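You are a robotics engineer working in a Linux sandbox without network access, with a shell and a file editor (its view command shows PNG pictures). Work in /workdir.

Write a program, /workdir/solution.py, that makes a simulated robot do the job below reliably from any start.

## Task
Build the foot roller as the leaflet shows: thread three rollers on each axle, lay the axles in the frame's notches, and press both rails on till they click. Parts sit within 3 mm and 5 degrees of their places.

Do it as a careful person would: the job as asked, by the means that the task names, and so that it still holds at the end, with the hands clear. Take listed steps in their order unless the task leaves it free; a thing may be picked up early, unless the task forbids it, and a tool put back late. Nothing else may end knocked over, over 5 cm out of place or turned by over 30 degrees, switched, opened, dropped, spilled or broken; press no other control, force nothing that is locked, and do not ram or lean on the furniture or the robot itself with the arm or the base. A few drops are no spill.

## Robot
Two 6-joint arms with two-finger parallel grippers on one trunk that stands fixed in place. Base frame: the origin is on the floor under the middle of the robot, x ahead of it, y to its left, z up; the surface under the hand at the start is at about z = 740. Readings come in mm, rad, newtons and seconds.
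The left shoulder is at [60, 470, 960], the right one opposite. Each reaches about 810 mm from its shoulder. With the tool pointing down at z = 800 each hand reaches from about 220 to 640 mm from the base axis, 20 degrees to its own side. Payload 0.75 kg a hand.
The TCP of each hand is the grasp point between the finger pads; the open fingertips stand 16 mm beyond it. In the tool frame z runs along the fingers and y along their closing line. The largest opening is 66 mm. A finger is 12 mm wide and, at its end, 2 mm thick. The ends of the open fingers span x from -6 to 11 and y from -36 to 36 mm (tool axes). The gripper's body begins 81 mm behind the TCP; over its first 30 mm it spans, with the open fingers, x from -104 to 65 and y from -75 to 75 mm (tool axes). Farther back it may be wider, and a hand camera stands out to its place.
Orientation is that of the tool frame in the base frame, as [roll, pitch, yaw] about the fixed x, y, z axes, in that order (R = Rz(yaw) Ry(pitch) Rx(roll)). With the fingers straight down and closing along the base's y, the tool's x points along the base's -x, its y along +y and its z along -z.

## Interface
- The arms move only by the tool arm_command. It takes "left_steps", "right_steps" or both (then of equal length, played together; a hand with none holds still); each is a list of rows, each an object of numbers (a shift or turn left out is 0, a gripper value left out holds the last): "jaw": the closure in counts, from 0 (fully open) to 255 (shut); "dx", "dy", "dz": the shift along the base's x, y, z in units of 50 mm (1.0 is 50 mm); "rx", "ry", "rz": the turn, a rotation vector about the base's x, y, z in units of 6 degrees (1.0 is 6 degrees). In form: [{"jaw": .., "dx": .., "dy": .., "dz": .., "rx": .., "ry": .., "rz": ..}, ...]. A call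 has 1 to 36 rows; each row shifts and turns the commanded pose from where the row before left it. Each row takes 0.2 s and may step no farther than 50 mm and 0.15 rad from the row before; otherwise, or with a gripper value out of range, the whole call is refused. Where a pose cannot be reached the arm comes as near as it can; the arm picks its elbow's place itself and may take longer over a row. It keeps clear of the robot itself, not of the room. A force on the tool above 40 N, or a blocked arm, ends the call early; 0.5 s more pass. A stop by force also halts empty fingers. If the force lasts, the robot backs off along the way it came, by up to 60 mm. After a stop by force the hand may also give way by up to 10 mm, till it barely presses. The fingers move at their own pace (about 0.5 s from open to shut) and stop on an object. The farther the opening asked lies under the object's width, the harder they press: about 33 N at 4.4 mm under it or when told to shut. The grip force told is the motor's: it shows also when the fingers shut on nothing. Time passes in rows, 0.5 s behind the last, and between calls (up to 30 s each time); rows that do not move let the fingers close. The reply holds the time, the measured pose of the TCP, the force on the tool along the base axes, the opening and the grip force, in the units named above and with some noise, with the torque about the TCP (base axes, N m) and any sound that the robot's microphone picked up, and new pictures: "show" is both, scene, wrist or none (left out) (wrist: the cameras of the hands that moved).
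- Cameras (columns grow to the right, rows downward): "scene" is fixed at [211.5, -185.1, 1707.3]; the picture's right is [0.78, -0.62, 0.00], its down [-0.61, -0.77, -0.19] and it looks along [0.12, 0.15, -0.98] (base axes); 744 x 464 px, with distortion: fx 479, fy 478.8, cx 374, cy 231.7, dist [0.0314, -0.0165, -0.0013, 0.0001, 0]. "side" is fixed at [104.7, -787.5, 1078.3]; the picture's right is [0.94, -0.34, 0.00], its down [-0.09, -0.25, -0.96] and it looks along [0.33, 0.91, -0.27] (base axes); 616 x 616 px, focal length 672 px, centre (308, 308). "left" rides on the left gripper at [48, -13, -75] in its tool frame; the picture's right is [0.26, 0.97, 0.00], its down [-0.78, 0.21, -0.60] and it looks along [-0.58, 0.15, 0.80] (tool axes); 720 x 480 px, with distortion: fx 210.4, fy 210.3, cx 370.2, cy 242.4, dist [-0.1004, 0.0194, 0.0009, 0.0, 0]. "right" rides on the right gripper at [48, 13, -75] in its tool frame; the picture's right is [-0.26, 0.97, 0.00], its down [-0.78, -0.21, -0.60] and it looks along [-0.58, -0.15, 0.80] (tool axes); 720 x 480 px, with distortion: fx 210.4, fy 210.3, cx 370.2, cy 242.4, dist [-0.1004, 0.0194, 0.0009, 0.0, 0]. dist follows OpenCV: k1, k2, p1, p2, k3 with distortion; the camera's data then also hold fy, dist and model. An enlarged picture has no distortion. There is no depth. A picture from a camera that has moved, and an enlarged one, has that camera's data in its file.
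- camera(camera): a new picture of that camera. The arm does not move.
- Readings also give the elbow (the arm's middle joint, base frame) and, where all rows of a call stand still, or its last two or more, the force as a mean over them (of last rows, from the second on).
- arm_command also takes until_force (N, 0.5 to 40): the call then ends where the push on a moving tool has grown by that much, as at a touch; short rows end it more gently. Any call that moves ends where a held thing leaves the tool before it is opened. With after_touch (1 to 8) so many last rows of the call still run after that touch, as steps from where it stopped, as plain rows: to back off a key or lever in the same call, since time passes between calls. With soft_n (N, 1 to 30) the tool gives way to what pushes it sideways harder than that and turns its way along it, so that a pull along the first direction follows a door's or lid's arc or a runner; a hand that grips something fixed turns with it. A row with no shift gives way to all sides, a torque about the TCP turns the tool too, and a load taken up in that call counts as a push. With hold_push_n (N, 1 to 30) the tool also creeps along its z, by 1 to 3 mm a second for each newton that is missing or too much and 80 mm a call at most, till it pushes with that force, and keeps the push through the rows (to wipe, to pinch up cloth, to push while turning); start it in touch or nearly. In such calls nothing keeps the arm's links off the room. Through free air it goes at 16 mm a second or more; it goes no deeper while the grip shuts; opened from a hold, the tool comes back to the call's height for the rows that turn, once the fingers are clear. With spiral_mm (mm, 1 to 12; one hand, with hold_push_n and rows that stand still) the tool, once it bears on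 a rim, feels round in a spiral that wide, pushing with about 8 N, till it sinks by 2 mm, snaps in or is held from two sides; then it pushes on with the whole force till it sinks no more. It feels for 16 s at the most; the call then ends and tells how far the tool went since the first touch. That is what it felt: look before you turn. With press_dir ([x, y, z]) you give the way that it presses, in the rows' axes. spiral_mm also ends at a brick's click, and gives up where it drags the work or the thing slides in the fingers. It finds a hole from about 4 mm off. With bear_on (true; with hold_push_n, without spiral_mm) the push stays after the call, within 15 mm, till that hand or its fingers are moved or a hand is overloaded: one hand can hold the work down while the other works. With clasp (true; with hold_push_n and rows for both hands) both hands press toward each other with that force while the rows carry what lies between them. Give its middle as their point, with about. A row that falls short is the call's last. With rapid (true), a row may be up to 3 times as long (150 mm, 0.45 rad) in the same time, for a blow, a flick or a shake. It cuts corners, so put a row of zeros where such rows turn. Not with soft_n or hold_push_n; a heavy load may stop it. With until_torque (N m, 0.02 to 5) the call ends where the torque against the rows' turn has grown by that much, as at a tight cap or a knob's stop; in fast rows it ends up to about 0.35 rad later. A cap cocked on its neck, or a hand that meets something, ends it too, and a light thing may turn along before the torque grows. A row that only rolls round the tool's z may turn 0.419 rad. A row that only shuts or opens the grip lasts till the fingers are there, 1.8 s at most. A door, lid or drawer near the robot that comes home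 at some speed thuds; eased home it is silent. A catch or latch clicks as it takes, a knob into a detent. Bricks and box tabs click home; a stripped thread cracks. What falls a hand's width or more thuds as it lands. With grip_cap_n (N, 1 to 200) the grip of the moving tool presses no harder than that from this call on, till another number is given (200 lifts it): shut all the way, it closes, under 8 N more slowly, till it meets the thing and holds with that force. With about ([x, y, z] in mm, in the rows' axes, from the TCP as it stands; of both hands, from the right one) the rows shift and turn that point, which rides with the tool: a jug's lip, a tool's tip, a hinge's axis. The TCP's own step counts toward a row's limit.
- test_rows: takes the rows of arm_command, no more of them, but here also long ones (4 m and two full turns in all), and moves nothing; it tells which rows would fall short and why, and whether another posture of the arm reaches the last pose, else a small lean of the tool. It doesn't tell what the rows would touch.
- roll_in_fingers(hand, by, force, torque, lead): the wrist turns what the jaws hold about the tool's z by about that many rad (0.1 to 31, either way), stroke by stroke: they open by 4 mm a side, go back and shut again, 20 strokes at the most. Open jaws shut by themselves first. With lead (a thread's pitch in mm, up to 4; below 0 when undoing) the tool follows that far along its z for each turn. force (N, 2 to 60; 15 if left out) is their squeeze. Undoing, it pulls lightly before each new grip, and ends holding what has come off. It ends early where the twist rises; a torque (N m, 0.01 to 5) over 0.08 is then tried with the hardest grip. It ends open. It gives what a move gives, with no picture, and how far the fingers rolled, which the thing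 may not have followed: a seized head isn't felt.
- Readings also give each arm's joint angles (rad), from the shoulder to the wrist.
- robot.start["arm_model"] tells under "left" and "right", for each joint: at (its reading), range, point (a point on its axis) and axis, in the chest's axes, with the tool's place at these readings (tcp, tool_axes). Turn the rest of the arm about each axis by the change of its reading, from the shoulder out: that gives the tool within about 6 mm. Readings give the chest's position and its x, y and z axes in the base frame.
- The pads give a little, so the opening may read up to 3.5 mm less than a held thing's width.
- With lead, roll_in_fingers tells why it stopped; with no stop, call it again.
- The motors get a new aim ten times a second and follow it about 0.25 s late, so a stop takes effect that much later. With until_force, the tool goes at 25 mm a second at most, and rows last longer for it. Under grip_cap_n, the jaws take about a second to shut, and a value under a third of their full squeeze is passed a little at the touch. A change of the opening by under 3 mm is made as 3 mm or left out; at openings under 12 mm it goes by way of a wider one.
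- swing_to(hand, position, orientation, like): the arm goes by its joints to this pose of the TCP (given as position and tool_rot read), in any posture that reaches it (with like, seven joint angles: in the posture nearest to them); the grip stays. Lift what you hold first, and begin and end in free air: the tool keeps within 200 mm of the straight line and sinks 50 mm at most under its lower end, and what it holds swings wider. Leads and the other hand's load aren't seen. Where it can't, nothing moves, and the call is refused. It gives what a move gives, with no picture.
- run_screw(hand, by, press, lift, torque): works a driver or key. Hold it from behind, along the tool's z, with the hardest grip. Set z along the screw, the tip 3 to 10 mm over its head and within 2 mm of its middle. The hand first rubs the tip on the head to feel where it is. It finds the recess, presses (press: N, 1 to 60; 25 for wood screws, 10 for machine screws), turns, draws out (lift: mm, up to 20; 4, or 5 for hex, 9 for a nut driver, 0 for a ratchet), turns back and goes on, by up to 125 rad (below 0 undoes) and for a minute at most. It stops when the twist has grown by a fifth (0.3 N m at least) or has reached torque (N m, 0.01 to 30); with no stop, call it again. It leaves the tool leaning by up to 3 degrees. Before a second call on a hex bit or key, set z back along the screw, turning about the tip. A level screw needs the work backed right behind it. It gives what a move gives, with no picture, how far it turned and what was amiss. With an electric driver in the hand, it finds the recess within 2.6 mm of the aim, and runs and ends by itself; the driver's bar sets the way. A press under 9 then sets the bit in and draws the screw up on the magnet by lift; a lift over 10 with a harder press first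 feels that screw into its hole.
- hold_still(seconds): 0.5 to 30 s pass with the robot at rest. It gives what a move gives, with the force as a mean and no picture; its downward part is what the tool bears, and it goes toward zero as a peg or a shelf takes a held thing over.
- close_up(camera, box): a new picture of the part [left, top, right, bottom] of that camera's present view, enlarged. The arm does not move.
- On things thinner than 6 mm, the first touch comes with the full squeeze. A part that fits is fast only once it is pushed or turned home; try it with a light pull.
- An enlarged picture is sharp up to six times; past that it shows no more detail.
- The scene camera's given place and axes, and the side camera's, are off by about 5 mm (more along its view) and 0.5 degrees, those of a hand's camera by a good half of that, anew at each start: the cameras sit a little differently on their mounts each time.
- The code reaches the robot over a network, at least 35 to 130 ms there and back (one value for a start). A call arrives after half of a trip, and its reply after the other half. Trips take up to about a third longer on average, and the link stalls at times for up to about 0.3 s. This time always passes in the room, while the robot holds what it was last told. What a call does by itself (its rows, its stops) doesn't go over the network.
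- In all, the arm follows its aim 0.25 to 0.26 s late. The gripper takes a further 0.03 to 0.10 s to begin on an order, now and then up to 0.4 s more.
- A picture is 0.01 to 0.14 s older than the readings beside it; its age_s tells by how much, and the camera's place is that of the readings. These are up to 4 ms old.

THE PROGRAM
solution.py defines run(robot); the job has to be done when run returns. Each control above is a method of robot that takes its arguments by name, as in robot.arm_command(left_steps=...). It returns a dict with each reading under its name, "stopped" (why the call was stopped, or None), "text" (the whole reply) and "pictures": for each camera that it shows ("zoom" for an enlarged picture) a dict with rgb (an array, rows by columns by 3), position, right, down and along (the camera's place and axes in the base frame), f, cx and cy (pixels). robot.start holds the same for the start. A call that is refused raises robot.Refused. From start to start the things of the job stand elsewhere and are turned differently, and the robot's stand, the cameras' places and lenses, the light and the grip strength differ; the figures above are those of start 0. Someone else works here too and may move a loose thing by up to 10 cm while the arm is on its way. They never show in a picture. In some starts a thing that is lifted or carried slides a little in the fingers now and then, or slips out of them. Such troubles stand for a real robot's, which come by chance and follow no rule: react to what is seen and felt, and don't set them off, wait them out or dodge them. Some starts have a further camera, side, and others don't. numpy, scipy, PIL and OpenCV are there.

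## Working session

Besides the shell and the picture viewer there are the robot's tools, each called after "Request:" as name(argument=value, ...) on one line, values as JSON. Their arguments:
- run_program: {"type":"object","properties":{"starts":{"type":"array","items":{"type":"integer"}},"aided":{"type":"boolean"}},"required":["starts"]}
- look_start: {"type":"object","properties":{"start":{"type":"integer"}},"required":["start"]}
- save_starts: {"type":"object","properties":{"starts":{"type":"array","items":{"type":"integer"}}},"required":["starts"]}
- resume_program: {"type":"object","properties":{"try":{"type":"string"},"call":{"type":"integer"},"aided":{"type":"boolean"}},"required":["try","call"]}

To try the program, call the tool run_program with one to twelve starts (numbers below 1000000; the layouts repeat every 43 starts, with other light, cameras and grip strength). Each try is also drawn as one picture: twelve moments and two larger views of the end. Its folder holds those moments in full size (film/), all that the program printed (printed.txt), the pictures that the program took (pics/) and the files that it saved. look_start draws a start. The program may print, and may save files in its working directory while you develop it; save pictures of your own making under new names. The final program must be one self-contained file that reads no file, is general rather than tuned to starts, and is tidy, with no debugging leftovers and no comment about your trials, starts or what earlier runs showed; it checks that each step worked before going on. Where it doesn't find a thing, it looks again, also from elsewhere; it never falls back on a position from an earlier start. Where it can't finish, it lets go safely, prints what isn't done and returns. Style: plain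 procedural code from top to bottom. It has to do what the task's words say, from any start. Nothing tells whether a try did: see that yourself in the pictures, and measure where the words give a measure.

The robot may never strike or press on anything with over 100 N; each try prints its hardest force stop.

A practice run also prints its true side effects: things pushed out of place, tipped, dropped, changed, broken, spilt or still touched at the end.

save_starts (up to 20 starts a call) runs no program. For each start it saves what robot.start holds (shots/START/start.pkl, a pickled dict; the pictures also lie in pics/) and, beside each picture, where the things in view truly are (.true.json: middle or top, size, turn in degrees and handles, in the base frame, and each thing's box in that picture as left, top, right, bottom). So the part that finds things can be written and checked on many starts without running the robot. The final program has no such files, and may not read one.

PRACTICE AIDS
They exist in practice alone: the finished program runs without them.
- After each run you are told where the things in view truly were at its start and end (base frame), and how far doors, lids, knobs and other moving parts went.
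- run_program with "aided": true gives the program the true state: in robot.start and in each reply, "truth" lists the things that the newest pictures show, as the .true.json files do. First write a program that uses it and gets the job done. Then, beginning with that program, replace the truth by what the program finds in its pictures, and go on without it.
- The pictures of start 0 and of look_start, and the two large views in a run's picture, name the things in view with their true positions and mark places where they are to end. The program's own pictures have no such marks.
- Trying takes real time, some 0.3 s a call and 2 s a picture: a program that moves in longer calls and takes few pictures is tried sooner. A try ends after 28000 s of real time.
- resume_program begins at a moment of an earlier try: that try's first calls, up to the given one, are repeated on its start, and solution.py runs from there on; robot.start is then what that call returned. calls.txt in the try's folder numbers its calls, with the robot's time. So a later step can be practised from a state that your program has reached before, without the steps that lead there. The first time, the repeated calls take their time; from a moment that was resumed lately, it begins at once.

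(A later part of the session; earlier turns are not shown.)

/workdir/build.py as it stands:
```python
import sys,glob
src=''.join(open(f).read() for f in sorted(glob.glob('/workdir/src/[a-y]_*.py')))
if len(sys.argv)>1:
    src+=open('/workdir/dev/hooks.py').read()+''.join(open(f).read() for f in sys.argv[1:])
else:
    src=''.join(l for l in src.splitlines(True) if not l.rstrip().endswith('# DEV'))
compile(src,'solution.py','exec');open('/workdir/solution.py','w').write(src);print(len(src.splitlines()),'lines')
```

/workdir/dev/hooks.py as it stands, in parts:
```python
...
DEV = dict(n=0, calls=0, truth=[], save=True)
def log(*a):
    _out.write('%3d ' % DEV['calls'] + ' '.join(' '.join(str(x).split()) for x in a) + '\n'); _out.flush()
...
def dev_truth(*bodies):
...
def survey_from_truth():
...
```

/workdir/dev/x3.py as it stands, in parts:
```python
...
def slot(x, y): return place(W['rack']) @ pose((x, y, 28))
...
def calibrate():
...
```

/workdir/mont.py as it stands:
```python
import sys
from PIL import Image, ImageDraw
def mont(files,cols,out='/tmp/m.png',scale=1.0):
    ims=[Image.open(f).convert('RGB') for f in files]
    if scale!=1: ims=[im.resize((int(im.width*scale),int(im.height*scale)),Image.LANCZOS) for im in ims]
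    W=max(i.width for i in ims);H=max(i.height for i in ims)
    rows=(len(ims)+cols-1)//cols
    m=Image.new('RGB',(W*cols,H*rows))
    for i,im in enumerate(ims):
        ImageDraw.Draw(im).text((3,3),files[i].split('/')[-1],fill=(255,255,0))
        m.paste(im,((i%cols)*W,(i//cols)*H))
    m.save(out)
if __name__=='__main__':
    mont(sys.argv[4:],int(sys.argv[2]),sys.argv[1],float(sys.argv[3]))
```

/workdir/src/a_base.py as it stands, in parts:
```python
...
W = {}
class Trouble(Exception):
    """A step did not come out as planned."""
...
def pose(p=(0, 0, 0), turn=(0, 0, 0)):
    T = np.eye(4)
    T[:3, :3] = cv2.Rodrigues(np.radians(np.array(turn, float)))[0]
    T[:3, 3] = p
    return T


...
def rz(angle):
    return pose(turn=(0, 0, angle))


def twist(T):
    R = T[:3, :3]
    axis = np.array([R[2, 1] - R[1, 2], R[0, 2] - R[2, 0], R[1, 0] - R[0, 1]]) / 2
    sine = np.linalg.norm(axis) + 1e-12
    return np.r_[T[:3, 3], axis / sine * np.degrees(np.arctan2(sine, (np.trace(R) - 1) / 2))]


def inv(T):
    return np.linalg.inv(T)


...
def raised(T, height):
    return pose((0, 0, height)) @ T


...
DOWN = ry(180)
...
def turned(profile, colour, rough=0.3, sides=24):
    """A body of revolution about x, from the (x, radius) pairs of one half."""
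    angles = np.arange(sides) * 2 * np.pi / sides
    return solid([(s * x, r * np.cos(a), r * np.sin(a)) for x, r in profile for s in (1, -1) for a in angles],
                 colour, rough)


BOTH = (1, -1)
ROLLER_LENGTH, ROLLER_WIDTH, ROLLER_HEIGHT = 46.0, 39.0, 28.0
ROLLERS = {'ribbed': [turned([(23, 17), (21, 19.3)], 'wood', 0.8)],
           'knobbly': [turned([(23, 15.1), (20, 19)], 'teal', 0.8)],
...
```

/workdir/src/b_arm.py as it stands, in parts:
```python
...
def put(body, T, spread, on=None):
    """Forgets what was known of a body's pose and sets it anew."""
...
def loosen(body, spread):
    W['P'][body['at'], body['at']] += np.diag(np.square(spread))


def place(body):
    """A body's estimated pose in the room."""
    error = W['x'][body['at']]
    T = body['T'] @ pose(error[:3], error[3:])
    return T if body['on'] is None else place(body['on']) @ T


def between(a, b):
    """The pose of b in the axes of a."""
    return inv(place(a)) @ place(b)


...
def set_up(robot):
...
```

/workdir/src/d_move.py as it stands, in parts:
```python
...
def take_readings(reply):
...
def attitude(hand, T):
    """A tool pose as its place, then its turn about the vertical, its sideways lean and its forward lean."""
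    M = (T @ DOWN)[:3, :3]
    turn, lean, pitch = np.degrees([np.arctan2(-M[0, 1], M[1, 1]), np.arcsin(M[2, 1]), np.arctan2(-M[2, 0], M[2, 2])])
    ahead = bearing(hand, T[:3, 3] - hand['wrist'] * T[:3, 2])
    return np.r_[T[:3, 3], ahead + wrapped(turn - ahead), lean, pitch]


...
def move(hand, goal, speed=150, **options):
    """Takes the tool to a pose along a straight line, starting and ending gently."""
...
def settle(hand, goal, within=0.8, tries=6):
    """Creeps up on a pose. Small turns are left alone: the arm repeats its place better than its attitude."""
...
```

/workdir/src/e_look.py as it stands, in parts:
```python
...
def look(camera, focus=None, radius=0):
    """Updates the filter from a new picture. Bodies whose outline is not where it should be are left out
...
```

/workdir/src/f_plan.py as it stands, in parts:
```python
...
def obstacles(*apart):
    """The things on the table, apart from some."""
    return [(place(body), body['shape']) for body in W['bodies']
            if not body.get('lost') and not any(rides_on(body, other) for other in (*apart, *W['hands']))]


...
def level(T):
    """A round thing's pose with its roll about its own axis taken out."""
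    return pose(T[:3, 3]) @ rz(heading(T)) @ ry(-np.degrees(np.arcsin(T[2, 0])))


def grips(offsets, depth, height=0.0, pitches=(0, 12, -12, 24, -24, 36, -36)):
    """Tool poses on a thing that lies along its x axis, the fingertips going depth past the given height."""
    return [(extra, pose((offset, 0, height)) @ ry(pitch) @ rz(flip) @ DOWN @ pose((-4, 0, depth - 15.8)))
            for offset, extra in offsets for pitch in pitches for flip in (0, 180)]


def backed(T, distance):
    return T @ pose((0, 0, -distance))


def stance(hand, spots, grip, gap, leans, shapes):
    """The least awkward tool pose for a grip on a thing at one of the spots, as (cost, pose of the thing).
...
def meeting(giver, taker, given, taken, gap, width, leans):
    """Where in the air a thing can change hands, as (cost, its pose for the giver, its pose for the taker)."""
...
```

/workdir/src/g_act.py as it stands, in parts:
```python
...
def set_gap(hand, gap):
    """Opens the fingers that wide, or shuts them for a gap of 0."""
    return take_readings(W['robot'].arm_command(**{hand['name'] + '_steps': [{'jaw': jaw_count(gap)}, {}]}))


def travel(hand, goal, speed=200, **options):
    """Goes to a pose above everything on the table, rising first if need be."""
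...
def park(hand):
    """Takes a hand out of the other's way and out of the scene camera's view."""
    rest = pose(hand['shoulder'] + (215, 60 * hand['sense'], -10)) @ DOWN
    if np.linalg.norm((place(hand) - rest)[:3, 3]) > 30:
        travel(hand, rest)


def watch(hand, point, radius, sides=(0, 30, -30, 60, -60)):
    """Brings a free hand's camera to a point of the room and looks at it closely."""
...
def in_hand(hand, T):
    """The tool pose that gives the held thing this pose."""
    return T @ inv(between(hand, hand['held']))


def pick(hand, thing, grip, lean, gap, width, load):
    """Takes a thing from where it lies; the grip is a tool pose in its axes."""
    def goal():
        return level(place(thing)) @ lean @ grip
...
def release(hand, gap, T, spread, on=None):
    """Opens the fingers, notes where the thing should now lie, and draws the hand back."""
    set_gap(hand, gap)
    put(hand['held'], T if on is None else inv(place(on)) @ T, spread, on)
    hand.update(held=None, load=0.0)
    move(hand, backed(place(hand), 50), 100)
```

```bash
cd /workdir; head -70 $(ls -d runs/* | tail -1)/out.txt | cut -c1-220
```

```text
  7 look 1 left f210 fi:34/35 fi:34/36 fr:70/70 ra:67/77 ra:33/33 ra:16/18 kn:13/13 kn:15/15 sm:15/15 kn:11/11 ri:0/1 kn:10/10 ri:6/6
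  9 look 2 left f210 fi:29/35 fi:34/37 fr:67/69 ra:81/83 st:4/5 ra:7/8 ri:11/11 kn:20/20 ri:6/6 kn:17/17 sm:11/11 kn:27/27 ri:3/3 kn:17/17
 11 look 3 left f210 fi:29/35 fi:37/37 fr:89/93 ra:58/64 st:10/14 ra:4/4 ra:19/19 ax:15/21 ax:7/12 ax:0/11 kn:29/29 kn:26/26 sm:18/18 kn:16/16 ri:5/6 kn:10/10 ri:4/4
 13 look 4 left f210 fi:31/35 fi:34/37 fr:82/85 ra:66/69 st:2/3 ra:24/24 ax:3/5 ax:0/1 ri:0/4 kn:29/33 kn:26/26 sm:18/18 kn:18/18 kn:11/11 ri:11/11
 13 errors [ 1.6 -0. -0.4 -3.8 -0.4 1.5] [ 0.4 -0.3 3.4 -5.2] [-1.9 -2.2 -0.5] [-0.5 -3.8 -1.2 -0.1 0. -0. ]
 16 look 5 right f210 fi:35/39 fi:36/36 fr:86/91 ra:17/17 st:56/57 ra:36/57 ra:38/48 ax:35/40 ax:35/40 ax:32/39 kn:2/2 ri:2/2
 18 look 6 right f210 fi:0/1 fi:29/33 fi:34/36 fr:83/90 ra:47/50 st:61/62 ra:28/37 ra:32/63 ax:43/51 ax:43/52 ax:42/52 ri:6/6 kn:8/8 ri:1/3 kn:5/5 sm:2/2 kn:2/2 ri:2/3 kn:4/4
 20 look 7 right f210 fi:30/38 fi:35/36 fr:100/106 ra:25/27 st:61/62 ra:24/40 ra:41/59 ax:43/45 ax:39/45 ax:33/37 ri:0/1 kn:4/4 sm:4/4 kn:6/6 ri:3/3 kn:8/8
 22 look 8 right f210 fi:35/38 fi:35/36 fr:52/56 st:70/76 ra:9/24 ra:52/81 ax:40/48 ax:42/48 ax:44/47
 22 errors [-0.5 0. -0.3 0.9 0.5 2.3] [-0.3 0.2 6.8 -6.6] [-0.6 1.6 -0.4] [-2.2 0.9 2.1 -0.2 -0.3 0.1]
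 24 look 9 scene f1571 fr:51/51 ra:239/243 kn:30/34 kn:38/42 sm:40/42 kn:39/43 kn:40/42
 25 look 10 scene f1520 fr:303/308 ra:70/70 st:39/39 ra:120/166 ra:45/131 ax:15/18 kn:14/14
 25 transfer ribbed -50 70 cost 1.2 [356. 225. 775.7 0. 0. -0. ]
 27 look 11 left f210 fi:24/36 fi:34/37 fr:10/11 ra:80/83 kn:28/28 ri:5/5 kn:0/1 sm:10/12 kn:3/3 ri:3/3 ri:8/9
 29 look 12 left f210 fi:28/36 fi:37/37 fr:1/1 ra:55/57 kn:23/23 ri:6/6 sm:5/7 ri:3/3 ri:5/6
 30 at grip [ 0.5 0.1 0.5 -0.1 0.2 0.1]
 31 grasp ribbed gap 38.9
 33 look 13 left f210 fi:19/26 fi:28/30 fr:11/11 ra:41/44 ri:24/30 kn:37/37 ri:5/5 sm:11/11 kn:4/4 ri:12/13
 33 TRUE ribbed [352.0, 225.0, 822.0] -90.0 90 est-true [-0.2 -0.5 0.4] hd -0.2 pitch -0.2
 35 look 14 left f210 fi:19/26 fi:25/29 fr:22/23 ra:58/61 ri:32/39 kn:34/37 kn:13/13 sm:13/13 kn:12/12 ri:6/9
 35 TRUE ribbed [381.0, 226.0, 823.0] -90.0 90 est-true [-0.2 -0.3 1.4] hd 0.0 pitch 0.2
 35 gap 38.9
 40 look 15 left f210 fi:26/36 fi:37/38 fr:17/17 ra:80/84 kn:39/40 ri:3/3 kn:9/9 sm:17/17 kn:6/6 ri:2/2 ri:5/8
 40 TRUE ribbed [379.0, 225.0, 768.0] -90.0 90 est-true [ 1. 0. -0.1] hd -0.0 pitch 0.0
 40 transfer smooth -100 70 cost 1.2 [511.9 225. 775.7 0. 0. 0. ]
 43 look 16 left f210 fi:36/36 fi:38/38 fr:19/19 ra:61/62 kn:9/9 sm:36/37 kn:0/1 kn:20/21
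 46 look 17 left f210 fi:36/36 fi:35/38 fr:2/2 ra:41/48 kn:9/15 sm:39/40 kn:15/15
 47 at grip [ 0.4 -0.7 -0.5 -0.1 0. -0.3]
 48 grasp smooth gap 38.9
 50 look 18 left f210 fi:26/27 fi:24/28 fr:18/18 ra:42/42 kn:7/9 sm:48/51 kn:1/1 kn:21/22
 50 TRUE smooth [507.0, 225.0, 818.0] -90.0 90 est-true [-0.1 -0.2 -1.3] hd -0.1 pitch -0.7
 52 look 19 left f210 fi:20/27 fi:21/29 fr:13/13 ra:82/82 kn:23/23 sm:49/51 ri:11/12
 52 TRUE smooth [332.0, 223.0, 827.0] -91.0 90 est-true [ 0.3 0.1 -0.7] hd -0.6 pitch -0.0
 52 gap 38.9
 59 look 20 left f210 fi:28/36 fi:35/37 fr:8/8 ra:91/91 kn:23/23 kn:3/4 sm:39/40 ri:3/3 ri:9/9
 59 TRUE smooth [331.0, 225.0, 768.0] -90.0 90 est-true [-0.4 0. -0.1] hd -0.0 pitch 0.0
 59 transfer ribbed 78 70 cost 1.2 [356.3 85. 775.8 -0. 0. -0. ]
 62 look 21 left f210 fi:35/36 fi:38/38 fr:42/48 ra:53/53 st:4/4 ra:16/16 ra:19/21 ri:5/5 kn:24/24 kn:10/10 sm:15/16 kn:20/20 ri:7/8 kn:12/12
 67 look 22 left f210 fi:35/36 fi:34/38 fr:24/29 ra:58/60 ra:13/14 ra:13/15 ri:1/2 kn:26/26 kn:15/15 sm:16/17 kn:18/18 ri:5/5 kn:12/12
 68 at grip [-0.3 0.4 -0.7 0.2 -0. 0.1]
 69 grasp ribbed gap 38.9
 71 look 23 left f210 fi:25/28 fi:24/30 fr:41/43 ra:41/41 st:4/5 ra:16/16 ra:18/20 ax:0/1 ri:5/5 kn:27/27 kn:4/4 sm:14/16 kn:4/6 ri:5/5 kn:11/11 ri:10/19
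 71 TRUE ribbed [352.0, 85.0, 818.0] -90.0 90 est-true [-0.3 0.4 1. ] hd -0.0 pitch 0.1
 73 look 24 left f210 fi:28/28 fi:26/29 fr:21/21 ra:44/44 kn:8/9 kn:2/2 kn:27/27 ri:35/41
 73 TRUE ribbed [509.0, 227.0, 825.0] -90.0 90 est-true [-1. 0.3 1.8] hd 0.2 pitch -0.1
 73 gap 38.6
 78 look 25 left f210 fi:36/36 fi:37/38 fr:14/15 ra:62/62 kn:9/15 kn:1/1 kn:22/22
 78 TRUE ribbed [508.0, 225.0, 768.0] -90.0 90 est-true [ 0. -0. -0.] hd -0.0 pitch 0.0
 78 transfer knobbly -78 -70 cost 1.2 [355.9 155. 775.7 -0. 0. -0. ]
 81 look 26 left f210 fi:29/36 fi:37/38 fr:26/28 ra:30/31 ra:4/5 ra:5/7 ri:4/4 kn:38/38 ri:2/2 kn:28/28 sm:20/23 ri:5/5 kn:5/5 ri:13/13
 84 look 27 left f210 fi:32/36 fi:38/38 fr:10/10 ra:32/33 ri:1/1 kn:49/49 kn:20/23 sm:29/35 ri:5/5 kn:7/7 ri:8/8
 89 at grip [-0.7 0.6 -0. -0.1 0. 0.1]
 90 grasp knobbly gap 38.9
 92 look 28 left f210 fi:23/28 fi:31/31 fr:28/30 ra:30/30 ra:2/3 ra:4/5 ri:5/5 kn:50/52 kn:10/10 sm:19/23 ri:5/6 ri:10/10
 92 TRUE knobbly [353.0, 155.0, 823.0] -90.0 90 est-true [-0.2 -0. -0.8] hd 0.1 pitch 0.1
 94 look 29 left f210 fi:28/28 fi:29/31 fr:46/49 ra:43/43 st:6/7 ra:16/17 ra:22/24 ax:2/4 ri:6/6 kn:50/53 kn:6/6 sm:14/15 kn:5/5 ri:8/8 kn:12/12
 94 TRUE knobbly [351.0, 84.0, 825.0] -90.0 90 est-true [-0.6 0.4 -0.5] hd -0.3 pitch 0.3
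 94 gap 38.9
 99 look 30 left f210 fi:34/36 fi:36/38 fr:34/40 ra:55/55 st:2/2 ra:14/14 ra:19/21 ri:5/5 kn:41/41 kn:9/9 sm:15/16 kn:24/25 ri:4/4 kn:9/11
 99 TRUE knobbly [352.0, 85.0, 768.0] -90.0 90 est-true [-0.1 -0. -0.1] hd -0.0 pitch 0.0
 99 transfer ribbed -78 0 cost 1.2 [435.1 225. 775.8 -0. 0. -0.1]
102 look 31 left f210 fi:26/36 fi:36/38 fr:22/22 ra:65/65 ri:8/8 kn:0/1 kn:36/36 sm:6/6 kn:21/22 kn:7/7 ri:6/6
105 look 32 left f210 fi:30/36 fi:35/38 fr:3/3 ra:55/55 ri:7/7 kn:22/22 sm:1/1 kn:14/14 ri:9/9
106 at grip [-0. 0.1 -0.1 -0. -0.1 0.1]
107 grasp ribbed gap 38.9
109 look 33 left f210 fi:21/27 fi:24/30 fr:29/29 ra:36/37 ri:8/8 kn:1/1 ri:22/29 kn:37/37 sm:5/5 kn:27/29 kn:5/5 ri:7/7
109 TRUE ribbed [430.0, 225.0, 820.0] -90.0 90 est-true [-0.1 -0.1 0.8] hd -0.1 pitch 0.0
111 look 34 left f210 fi:21/27 fi:29/30 fr:33/33 ra:22/22 ra:3/3 ra:5/7 ri:4/4 kn:36/36 ri:11/18 kn:8/8 sm:21/23 ri:5/5 ri:10/10
111 TRUE ribbed [352.0, 155.0, 824.0] -90.0 90 est-true [ 0.3 -0.6 0.8] hd 0.0 pitch 0.4
111 gap 38.9
```

```bash
cd /workdir; R=$(ls -d runs/* | tail -1); python3 mont.py /tmp/m.png 2 0.75 $R/look011.jpg $R/look009.jpg $R/look013.jpg $R/look010.jpg
```

```text
(no output)
```

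View /tmp/m.png

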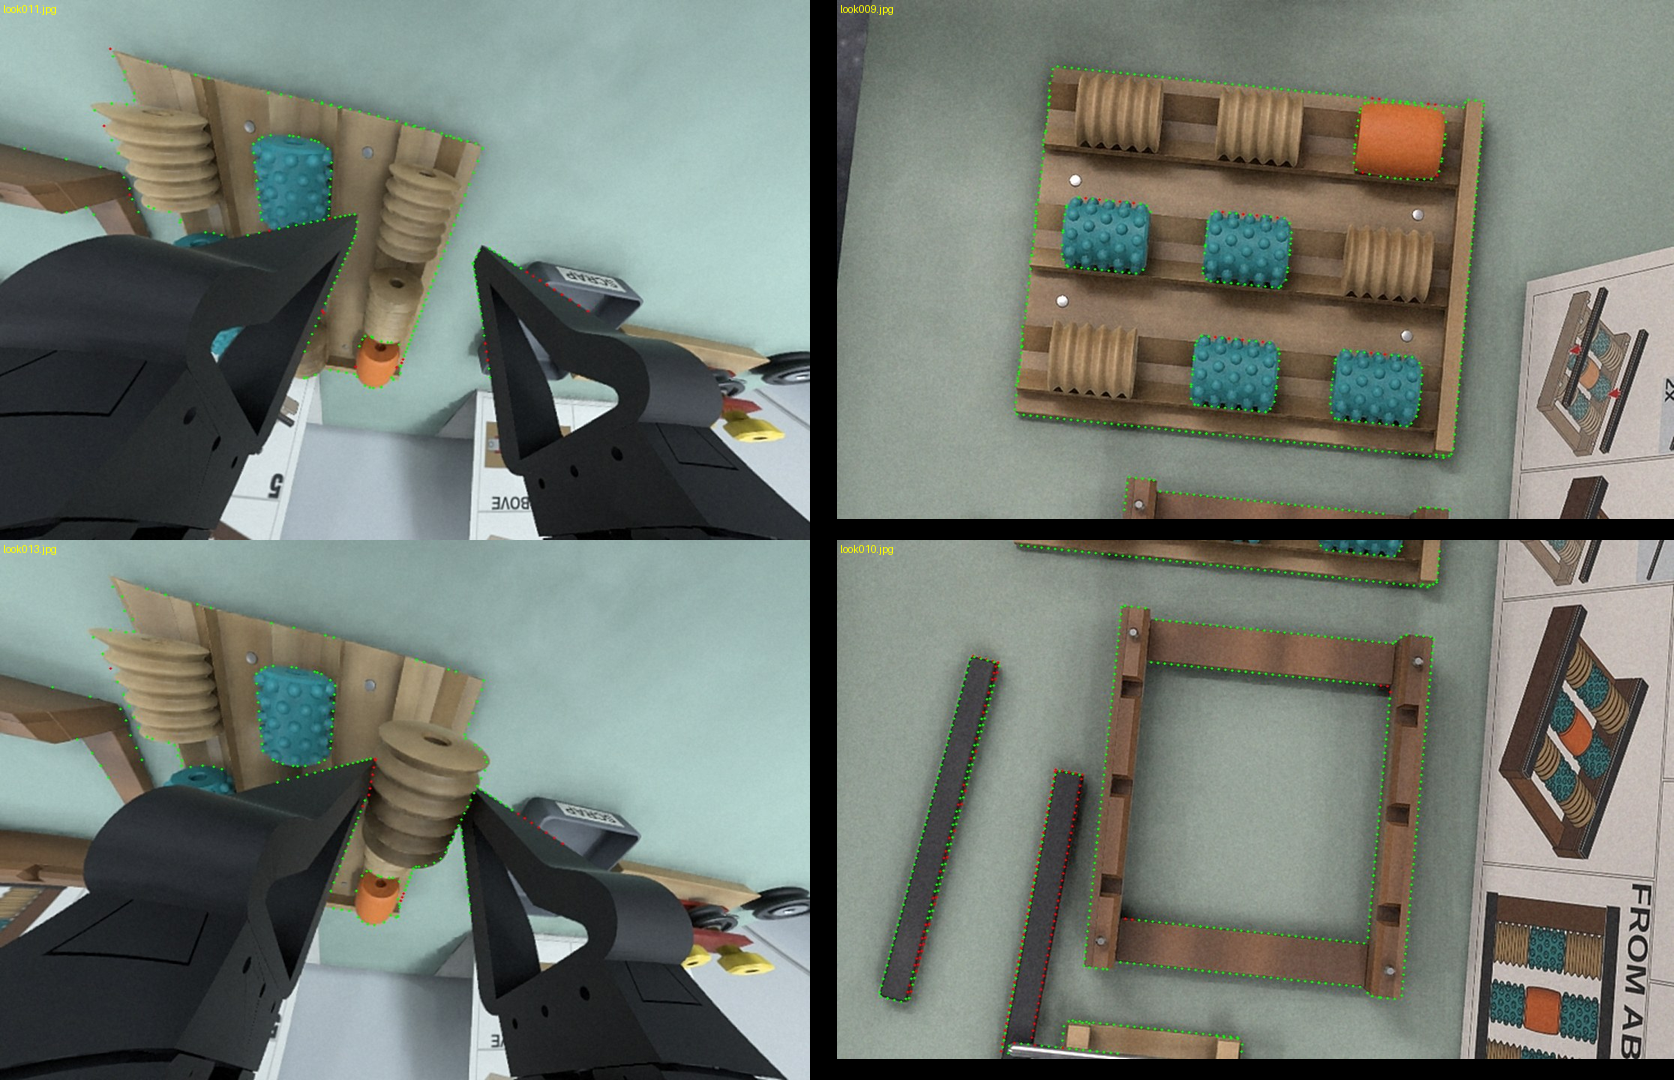

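```bash
cd /workdir; python3 - <<'E'
s=open('src/a_base.py').read()
s=s.replace("turned([(23, 17), (21, 19.3)], 'wood', 0.8)","turned([(23, 19.6)], 'wood', 0.8)").replace("46.0, 39.0, 28.0","46.0, 40.0, 28.0")
open('src/a_base.py','w').write(s)
E
cat >> src/g_act.py <<'E'


def reach_for(hand, goal, within=1.0):
    """From a little way back along the fingers, looks at the target and goes in. goal() gives the pose."""
    look(hand['camera'])
    move(hand, backed(goal(), 25), 100)
    settle(hand, backed(goal(), 25), 1.5)
    look(hand['camera'])
    move(hand, goal(), 60)
    settle(hand, goal(), within)


def hand_over(giver, taker, for_giver, for_taker, grip, gap, width):
    """Passes the held thing on in the air. The two poses of the thing differ only by a roll."""
    thing, load = giver['held'], giver['load']
    travel(giver, in_hand(giver, for_giver), 120)
    loosen(thing, (2, 0, 2, 0, 2, 0))
    travel(taker, backed(for_taker @ grip, 130), gap=gap)
    move(taker, backed(for_taker @ grip, 70))
    look(taker['camera'])
    look(giver['camera'])
    dev_truth(thing)  # DEV
    roll = inv(for_giver) @ for_taker
    reach_for(taker, lambda: place(thing) @ roll @ grip)
    set_gap(taker, 0)
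    log('  taken', thing['name'], 'gap', taker['gap'])  # DEV
    if not width - 6 < taker['gap'] < width + 4:
        raise Trouble(f"the {thing['name']} did not come between the other hand's fingers")
    set_gap(giver, gap)
    miss = twist(inv(place(taker) @ inv(grip)) @ place(thing) @ roll)
    put(thing, inv(grip) @ pose((miss[0], 0, miss[2])), (1.5, 0.4, 1.5, 0.05, 2.5, 0.7), taker)
    taker.update(held=thing, load=load)
    giver.update(held=None, load=0.0)
    move(giver, backed(place(giver), 70), 100, gap=None)
    look(giver['camera'])
    look(taker['camera'])
    dev_truth(thing)  # DEV
E
cat > dev/x4.py <<'E'
def ranked(hand, G, spots, gap, leans, thing):
    shapes = obstacles(thing); out = []
    for extra, g in G:
        c, A = stance(hand, spots, g, gap, leans, shapes)
        if c < np.inf: out.append((c + extra, g, A))
    return sorted(out, key=lambda o: o[0])
def plan_over(giver, taker, A, B, gap, width, leans):
    best = (np.inf,)
    for a, b in sorted(itertools.product(A[:10], B[:10]), key=lambda p: p[0][0] + p[1][0]):
        if a[0] + b[0] + 3 > best[0]: break
        c, T1, T2 = meeting(giver, taker, a[1], b[1], gap, width, leans)
        if a[0] + b[0] + c < best[0]: best = (a[0] + b[0] + c, a, b, T1, T2)
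    return best
def thread(L, R, axle, y):
    rollers = sorted([r for r in W['rollers'] if r['on'] is W['rack'] and abs(between(W['rack'], r)[1, 3] - y) < 10], key=lambda r: between(W['rack'], r)[0, 3])
    x0 = between(W['rack'], rollers[0])[0, 3] - 23 - 8 - 80; x1 = 25
    A = ranked(R, grips([(20, 0), (-20, 0)], 7), [level(place(axle))], 24, [0, 15, -15], axle)
    G = grips([(-62, 0)], 7, pitches=(0, -12, -24)); sh = obstacles(axle, *rollers)
    B = [(c + stance(L, [slot(x0, y)], g, 8, [0], sh)[0], g, T) for c, g, T in ranked(L, G, [slot(x1, y)], 8, [0], rollers[0]) or [(stance(L, [slot(x1, y)], g, 8, [0], sh)[0], g, slot(x1, y)) for e, g in G]]
    B = sorted([b for b in B if b[0] < np.inf], key=lambda b: b[0])
    A = [(c, g, T) for c, g, T in A if g[0, 3] > 0] + [(c, rz(180) @ g, T) for c, g, T in A if g[0, 3] < 0][:0]
    t = time.time(); c, a, b, T1, T2 = plan_over(R, L, A, B, 30, 8, (25, -25, 40, -40))
    log('plan %.1f %.1fs' % (c, time.time() - t), attitude(R, a[2] @ a[1]), attitude(R, T1 @ a[1]), attitude(L, T2 @ b[1]), attitude(L, b[2] @ b[1]))
    pick(R, axle, a[1], inv(level(place(axle))) @ a[2], 26, 8, .06)
    move(R, raised(place(R), 40), 100); look(R['camera']); dev_truth(axle)
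    hand_over(R, L, T1, T2, b[1], 30, 8)
    park(R)
    travel(L, in_hand(L, raised(slot(x0, y), 40)), 150); look(L['camera']); dev_truth(axle)
    move(L, in_hand(L, slot(x0, y)), 80); settle(L, in_hand(L, slot(x0, y)), 1.5)
    loosen(axle, (1, 0, 1, 0, 1, 0)); look(L['camera']); dev_truth(axle)
    watch(R, place(axle)[:3, 3] + (45, 0, 0), 80); dev_truth(axle)
    look(W['scene'], place(axle)[:3, 3] + (60, 0, 0), 90); dev_truth(axle)
    settle(L, in_hand(L, slot(x0, y)), .8); dev_truth(axle)
    for x in np.linspace(x0, x1, 9)[1:]:
        move(L, in_hand(L, slot(x, y)), 50); log('x %.0f' % x, twist(inv(slot(x, y)) @ place(axle)), L['force']); DEV['truth'] = []; dev_truth(axle)
    for r, x in zip(rollers, (-1, 45, 91)): put(r, pose((x, y, 28)), (1.5, .2, .2, .01, .2, .2), W['rack'])
    dev_truth(*rollers)
    x = between(W['rack'], axle)[0, 3]
    release(L, 24, slot(x, y), (2, .3, .3, .01, .2, .2), W['rack']); look(L['camera']); dev_truth(axle, *rollers)
    watch(R, slot(-40, y)[:3, 3], 70); dev_truth(axle)
    g = pose((-80 - 8.5, 0, 0)) @ DOWN @ pose((-4, 0, 6 - 15.8))
    x = between(W['rack'], axle)[0, 3]
    move(L, raised(slot(x - 6, y) @ g, 25), gap=0); move(L, slot(x - 6, y) @ g, 60); settle(L, slot(x - 6, y) @ g)
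    for x in (40, 43, 45):
        move(L, slot(x, y) @ g, 40); log('push', x, twist(inv(slot(x, y) @ g) @ place(L)), 'hand says', (inv(place(W['rack'])) @ place(L) @ inv(g))[0, 3]); DEV['truth'] = []; dev_truth(axle)
    put(axle, pose((45, y, 28)), (2, .3, .3, .01, .2, .2), W['rack'])
    move(L, slot(38, y) @ g, 60); move(L, raised(place(L), 50), gap=54); look(L['camera']); dev_truth(axle, *rollers)
    look(W['scene'], slot(45, y)[:3, 3], 100); dev_truth(axle)
    for r, x in zip(rollers, (-46, 0, 46)): put(r, pose((x, 0, 0)), (1, .2, .2, .01, .2, .2), axle)
    park(R)
    return rollers
def main(robot):
    set_up(robot); L, R = W['hands']
    park(L); park(R); survey_from_truth(); calibrate()
    look(W['scene'], place(W['rack'])[:3, 3], 150); look(W['scene'], place(W['frame'])[:3, 3], 150)
    axle = W['axles'][0]; rollers = thread(L, R, axle, 0)
    g = grips([(-46, 0)], 8)[0][1]
    pick(L, axle, g, np.eye(4), 54, 39, .16)
    for dz in (10, 30):
        move(L, raised(place(L), dz), 40); look(L['camera']); dev_truth(axle, *rollers)
    take_readings(robot.hold_still(seconds=10)); look(L['camera']); dev_truth(axle, *rollers)
    move(L, raised(place(L), 40), 150); move(L, raised(place(L), -40), 150); look(L['camera']); dev_truth(axle, *rollers)
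E
python3 build.py dev/x3.py dev/x4.py
```

```text
971 lines
```

Request:
run_program(starts=[1], aided=true)

```text
start 1: the program ran to its end; ended at 192 s after 132 calls; force stops 1, the hardest at 40 N; side effects: roller axle is still touched; roller is still touched; picture: runs/015_start1/film.png
truly, at the start (base frame, mm): roller frame middle [465.0, -80.0, 766.0], turned -90.0 degrees; roller axle middle [420.0, -231.0, 762.0], turned -90.0 degrees; ribbed roller middle [352.0, 225.0, 768.0], turned -90.0 degrees; knobbly roller middle [352.0, 155.0, 768.0], turned -90.0 degrees; ribbed roller middle [430.0, 225.0, 768.0], turned -90.0 degrees; roller axle middle [420.0, -271.0, 762.0], turned -90.0 degrees; knobbly roller middle [430.0, 155.0, 768.0], turned -90.0 degrees; smooth roller middle [508.0, 225.0, 768.0], turned -90.0 degrees; knobbly roller middle [430.0, 85.0, 768.0], turned -90.0 degrees; roller axle middle [420.0, -307.0, 762.0], turned -90.0 degrees; ribbed roller middle [508.0, 155.0, 768.0], turned -90.0 degrees; knobbly roller middle [508.0, 85.0, 768.0], turned -90.0 degrees; ribbed roller middle [352.0, 85.0, 768.0], turned -90.0 degrees; keeper rail middle [286.0, -113.0, 747.0], turned -99.0 degrees; keeper rail middle [349.0, -174.0, 747.0], turned 85.0 degrees; leaflet middle [689.0, -50.0, 873.0], turned -89.0 degrees
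truly, at the end (base frame, mm): roller frame middle [465.0, -80.0, 766.0], turned -90.0 degrees; roller axle middle [101.0, 278.0, 837.0], turned -13.0 degrees; ribbed roller middle [352.0, 225.0, 768.0], turned -90.0 degrees; knobbly roller middle [423.0, 155.0, 810.0], turned -91.0 degrees; ribbed roller middle [430.0, 225.0, 768.0], turned -90.0 degrees; roller axle middle [420.0, -271.0, 762.0], turned -90.0 degrees; knobbly roller middle [470.0, 155.0, 768.0], turned -90.0 degrees; smooth roller middle [508.0, 225.0, 768.0], turned -90.0 degrees; knobbly roller middle [430.0, 85.0, 768.0], turned -90.0 degrees; roller axle middle [420.0, -307.0, 762.0], turned -90.0 degrees; ribbed roller middle [516.0, 155.0, 768.0], turned -90.0 degrees; knobbly roller middle [508.0, 85.0, 768.0], turned -90.0 degrees; ribbed roller middle [352.0, 85.0, 768.0], turned -90.0 degrees; keeper rail middle [286.0, -113.0, 747.0], turned -99.0 degrees; keeper rail middle [349.0, -174.0, 747.0], turned 85.0 degrees; star knob middle [335.0, -495.0, 750.0], turned 90.0 degrees
```

```bash
cd /workdir; tail -n +13 $(ls -d runs/* | tail -1)/out.txt | grep -v " look " | cut -c1-200
```

```text
 25 plan 4.6 0.1s [ 444.4 -231. 770.8 0. 0. 0. ] [352.6 8.8 873. 30. 25. -0. ] [ 269.7 -31. 872. -150. 25. 12. ] [ 387.3 155. 775.7 -180. 0. 12. ]
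 36 at grip [ 0.6 -0.5 0.6 0.1 -0.2 -0. ]
 37 grasp axle gap 6.7
 39 TRUE axle [420.0, -232.0, 800.0] -90.0 90 est-true [-0.2 0.3 -0.8] hd 0.1 pitch -0.3
 45 TRUE axle [329.0, 2.0, 871.0] -60.0 90 est-true [ 0.9 1. -1.4] hd 29.6 pitch 0.2
 51 taken axle gap 6.7
 55 TRUE axle [330.0, 1.0, 870.0] -60.0 90 est-true [-0.2 0.7 -1. ] hd 29.8 pitch -0.1
 59 TRUE axle [242.0, 158.0, 847.0] -90.0 91 est-true [-0.4 -0.1 -0.4] hd -0.2 pitch 0.8
 67 TRUE axle [241.0, 159.0, 846.0] -90.0 90 est-true [ 0.3 -0.5 -0.9] hd -0.1 pitch 0.7
 69 TRUE axle [241.0, 159.0, 845.0] -90.0 90 est-true [-0.5 0.3 -0.3] hd -0.1 pitch 0.7
 70 TRUE axle [241.0, 159.0, 845.0] -90.0 90 est-true [-0.5 0.4 -0.3] hd -0.1 pitch 0.6
 75 STOP stopped in row 6 (left hand): the held thing left the tool; the commanded pose is now the measured one
 75 TEXT stopped in row 6 (left hand): the held thing left the tool; the commanded pose is now the measured one
 76 TRUE axle [101.0, 278.0, 837.0] -13.0 90 est-true [136.2 -51.2 -40.5] hd 28.3 pitch -22.9
 77 x -162 [-31. 73.4 27.4 10.1 26.3 24.7] [ 4.2 -7.6 -1.6]
 78 TRUE axle [101.0, 278.0, 837.0] -13.0 90 est-true [135.6 -49.6 -41.7] hd 28.5 pitch -23.0
 79 x -136 [-57.2 60.2 30.2 9.3 25.1 21.5] [-4.4 7.8 2.5]
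 80 TRUE axle [101.0, 278.0, 837.0] -13.0 90 est-true [136.2 -62.8 -38.9] hd 24.8 pitch -22.5
 81 x -109 [-83.9 60. 30.2 9.3 25.1 21.5] [-4.3 7. 2.8]
 82 TRUE axle [101.0, 278.0, 837.0] -13.0 90 est-true [136.3 -63. -38.9] hd 24.8 pitch -22.5
 83 x -82 [-110.5 59.6 30.3 9.2 25.1 21.5] [-3.2 6.7 1.7]
 84 TRUE axle [101.0, 278.0, 837.0] -13.0 90 est-true [136.5 -63.3 -38.8] hd 24.8 pitch -22.5
 85 x -55 [-136.3 54.6 29.1 8.6 25.3 19.3] [-3.5 6.9 1.8]
 86 TRUE axle [101.0, 278.0, 837.0] -13.0 90 est-true [137.4 -68.4 -40. ] hd 22.5 pitch -23.2
 87 x -29 [-87.6 97.1 67. 36.6 44.7 6.5] [-8. 9.7 0.3]
 88 TRUE axle [101.0, 278.0, 837.0] -13.0 90 est-true [212.8 -25.9 -2.1] hd 24.3 pitch -38.3
 89 x -2 [-104.6 98.4 106.8 43.9 51.7 7.9] [-12.4 16.7 0.6]
 90 TRUE axle [101.0, 278.0, 837.0] -13.0 90 est-true [222.6 -24.5 37.8] hd 33.3 pitch -41.1
 91 x 25 [-130.2 97.4 107.2 43.7 51.7 8.4] [-4.9 9.9 -2.3]
 92 TRUE axle [101.0, 278.0, 837.0] -13.0 90 est-true [223.8 -25.6 38.1] hd 33.7 pitch -40.8
 92 TRUE knobbly [430.0, 155.0, 768.0] -90.0 90 est-true [-1. 0.1 -0. ] hd 0.0 pitch 0.0
 92 TRUE knobbly [430.0, 155.0, 768.0] -90.0 90 est-true [45. 0.1 -0. ] hd 0.0 pitch 0.0
 92 TRUE ribbed [508.0, 155.0, 768.0] -90.0 90 est-true [13. 0.1 0. ] hd 0.0 pitch 0.0
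 94 STOP stopped in row 5 (left hand): the force on the tool passed its limit at 40 N (the readings are from after the stop) (hand on the other arm); the commanded pose is now the measured one
 95 TRUE axle [101.0, 278.0, 837.0] -13.0 90 est-true [ 223.8 -123. -69. ] hd 0.0 pitch 0.0
 95 TRUE knobbly [430.0, 155.0, 768.0] -90.0 90 est-true [-1. 0.1 -0. ] hd 0.0 pitch 0.0
 95 TRUE knobbly [430.0, 155.0, 768.0] -90.0 90 est-true [45. 0.1 -0. ] hd 0.0 pitch 0.0
 95 TRUE ribbed [508.0, 155.0, 768.0] -90.0 90 est-true [13. 0.1 0. ] hd 0.0 pitch 0.0
 97 TRUE axle [101.0, 278.0, 837.0] -13.0 90 est-true [ 223.8 -123. -69. ] hd 0.0 pitch 0.0
101 push 40 [-0.3 0.7 -1.6 0. -0.2 -0.3] hand says 40.32305266396757
102 TRUE axle [101.0, 278.0, 837.0] -13.0 90 est-true [ 223.8 -123. -69. ] hd 0.0 pitch 0.0
103 push 43 [-0.2 0. 0.7 0.3 -0. 0.2] hand says 43.21358066620785
104 TRUE axle [101.0, 278.0, 837.0] -13.0 90 est-true [ 223.8 -123. -69. ] hd 0.0 pitch 0.0
105 push 45 [ 0.5 0.7 -0.2 0.1 0.2 -0.1] hand says 44.42435711726837
106 TRUE axle [101.0, 278.0, 837.0] -13.0 90 est-true [ 223.8 -123. -69. ] hd 0.0 pitch 0.0
109 TRUE axle [101.0, 278.0, 837.0] -13.0 90 est-true [ 374.1 -122.9 -69. ] hd 0.0 pitch 0.0
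109 TRUE knobbly [424.0, 155.0, 768.0] -90.0 90 est-true [5.8 0.1 0. ] hd 0.0 pitch 0.0
109 TRUE knobbly [470.0, 155.0, 768.0] -90.0 90 est-true [ 4.8 0.1 -0. ] hd 0.0 pitch 0.0
109 TRUE ribbed [516.0, 155.0, 768.0] -90.0 90 est-true [ 4.5 0.1 -0. ] hd 0.0 pitch 0.0
110 TRUE axle [101.0, 278.0, 837.0] -13.0 90 est-true [ 374.1 -122.9 -69. ] hd 0.0 pitch 0.0
122 at grip [-0. 0.4 -0.1 -0.1 -0.2 0.2]
123 grasp axle gap 38.9
125 TRUE axle [101.0, 278.0, 837.0] -13.0 90 est-true [ 369.4 -122.6 -60.5] hd -0.1 pitch -0.3
125 TRUE knobbly [424.0, 156.0, 777.0] -90.0 90 est-true [-0.5 -0.5 -0.3] hd -0.1 pitch -0.3
125 TRUE knobbly [470.0, 155.0, 768.0] -90.0 90 est-true [-0.5 0.4 8.5] hd -0.1 pitch -0.3
125 TRUE ribbed [516.0, 155.0, 768.0] -90.0 90 est-true [0.1 0.3 8.3] hd -0.1 pitch -0.3
127 TRUE axle [101.0, 278.0, 837.0] -13.0 90 est-true [ 368.8 -122. -29.7] hd -0.1 pitch -0.6
127 TRUE knobbly [423.0, 156.0, 807.0] -90.0 90 est-true [-0.1 0.1 0.8] hd -0.2 pitch -0.6
127 TRUE knobbly [470.0, 155.0, 768.0] -90.0 90 est-true [-1.1 1. 39.3] hd -0.1 pitch -0.6
127 TRUE ribbed [516.0, 155.0, 768.0] -90.0 90 est-true [-0.5 0.9 38.8] hd -0.1 pitch -0.6
129 TRUE axle [101.0, 278.0, 837.0] -13.0 90 est-true [ 370. -123.2 -26. ] hd -0.2 pitch -0.3
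129 TRUE knobbly [424.0, 155.0, 811.0] -90.0 90 est-true [ 0.1 -0. 0.2] hd -0.2 pitch -0.3
129 TRUE knobbly [470.0, 155.0, 768.0] -90.0 90 est-true [ 0.1 -0.2 42.9] hd -0.2 pitch -0.3
129 TRUE ribbed [516.0, 155.0, 768.0] -90.0 90 est-true [ 0.7 -0.4 42.7] hd -0.2 pitch -0.3
132 TRUE axle [101.0, 278.0, 837.0] -13.0 90 est-true [ 369. -123.6 -26.7] hd -0.7 pitch -0.3
132 TRUE knobbly [423.0, 155.0, 810.0] -91.0 90 est-true [0.1 0. 0.6] hd -0.7 pitch -0.3
132 TRUE knobbly [470.0, 155.0, 768.0] -90.0 90 est-true [-0.9 -0.6 42.3] hd -0.7 pitch -0.3
132 TRUE ribbed [516.0, 155.0, 768.0] -90.0 90 est-true [-0.3 -1.2 42.1] hd -0.7 pitch -0.3
```

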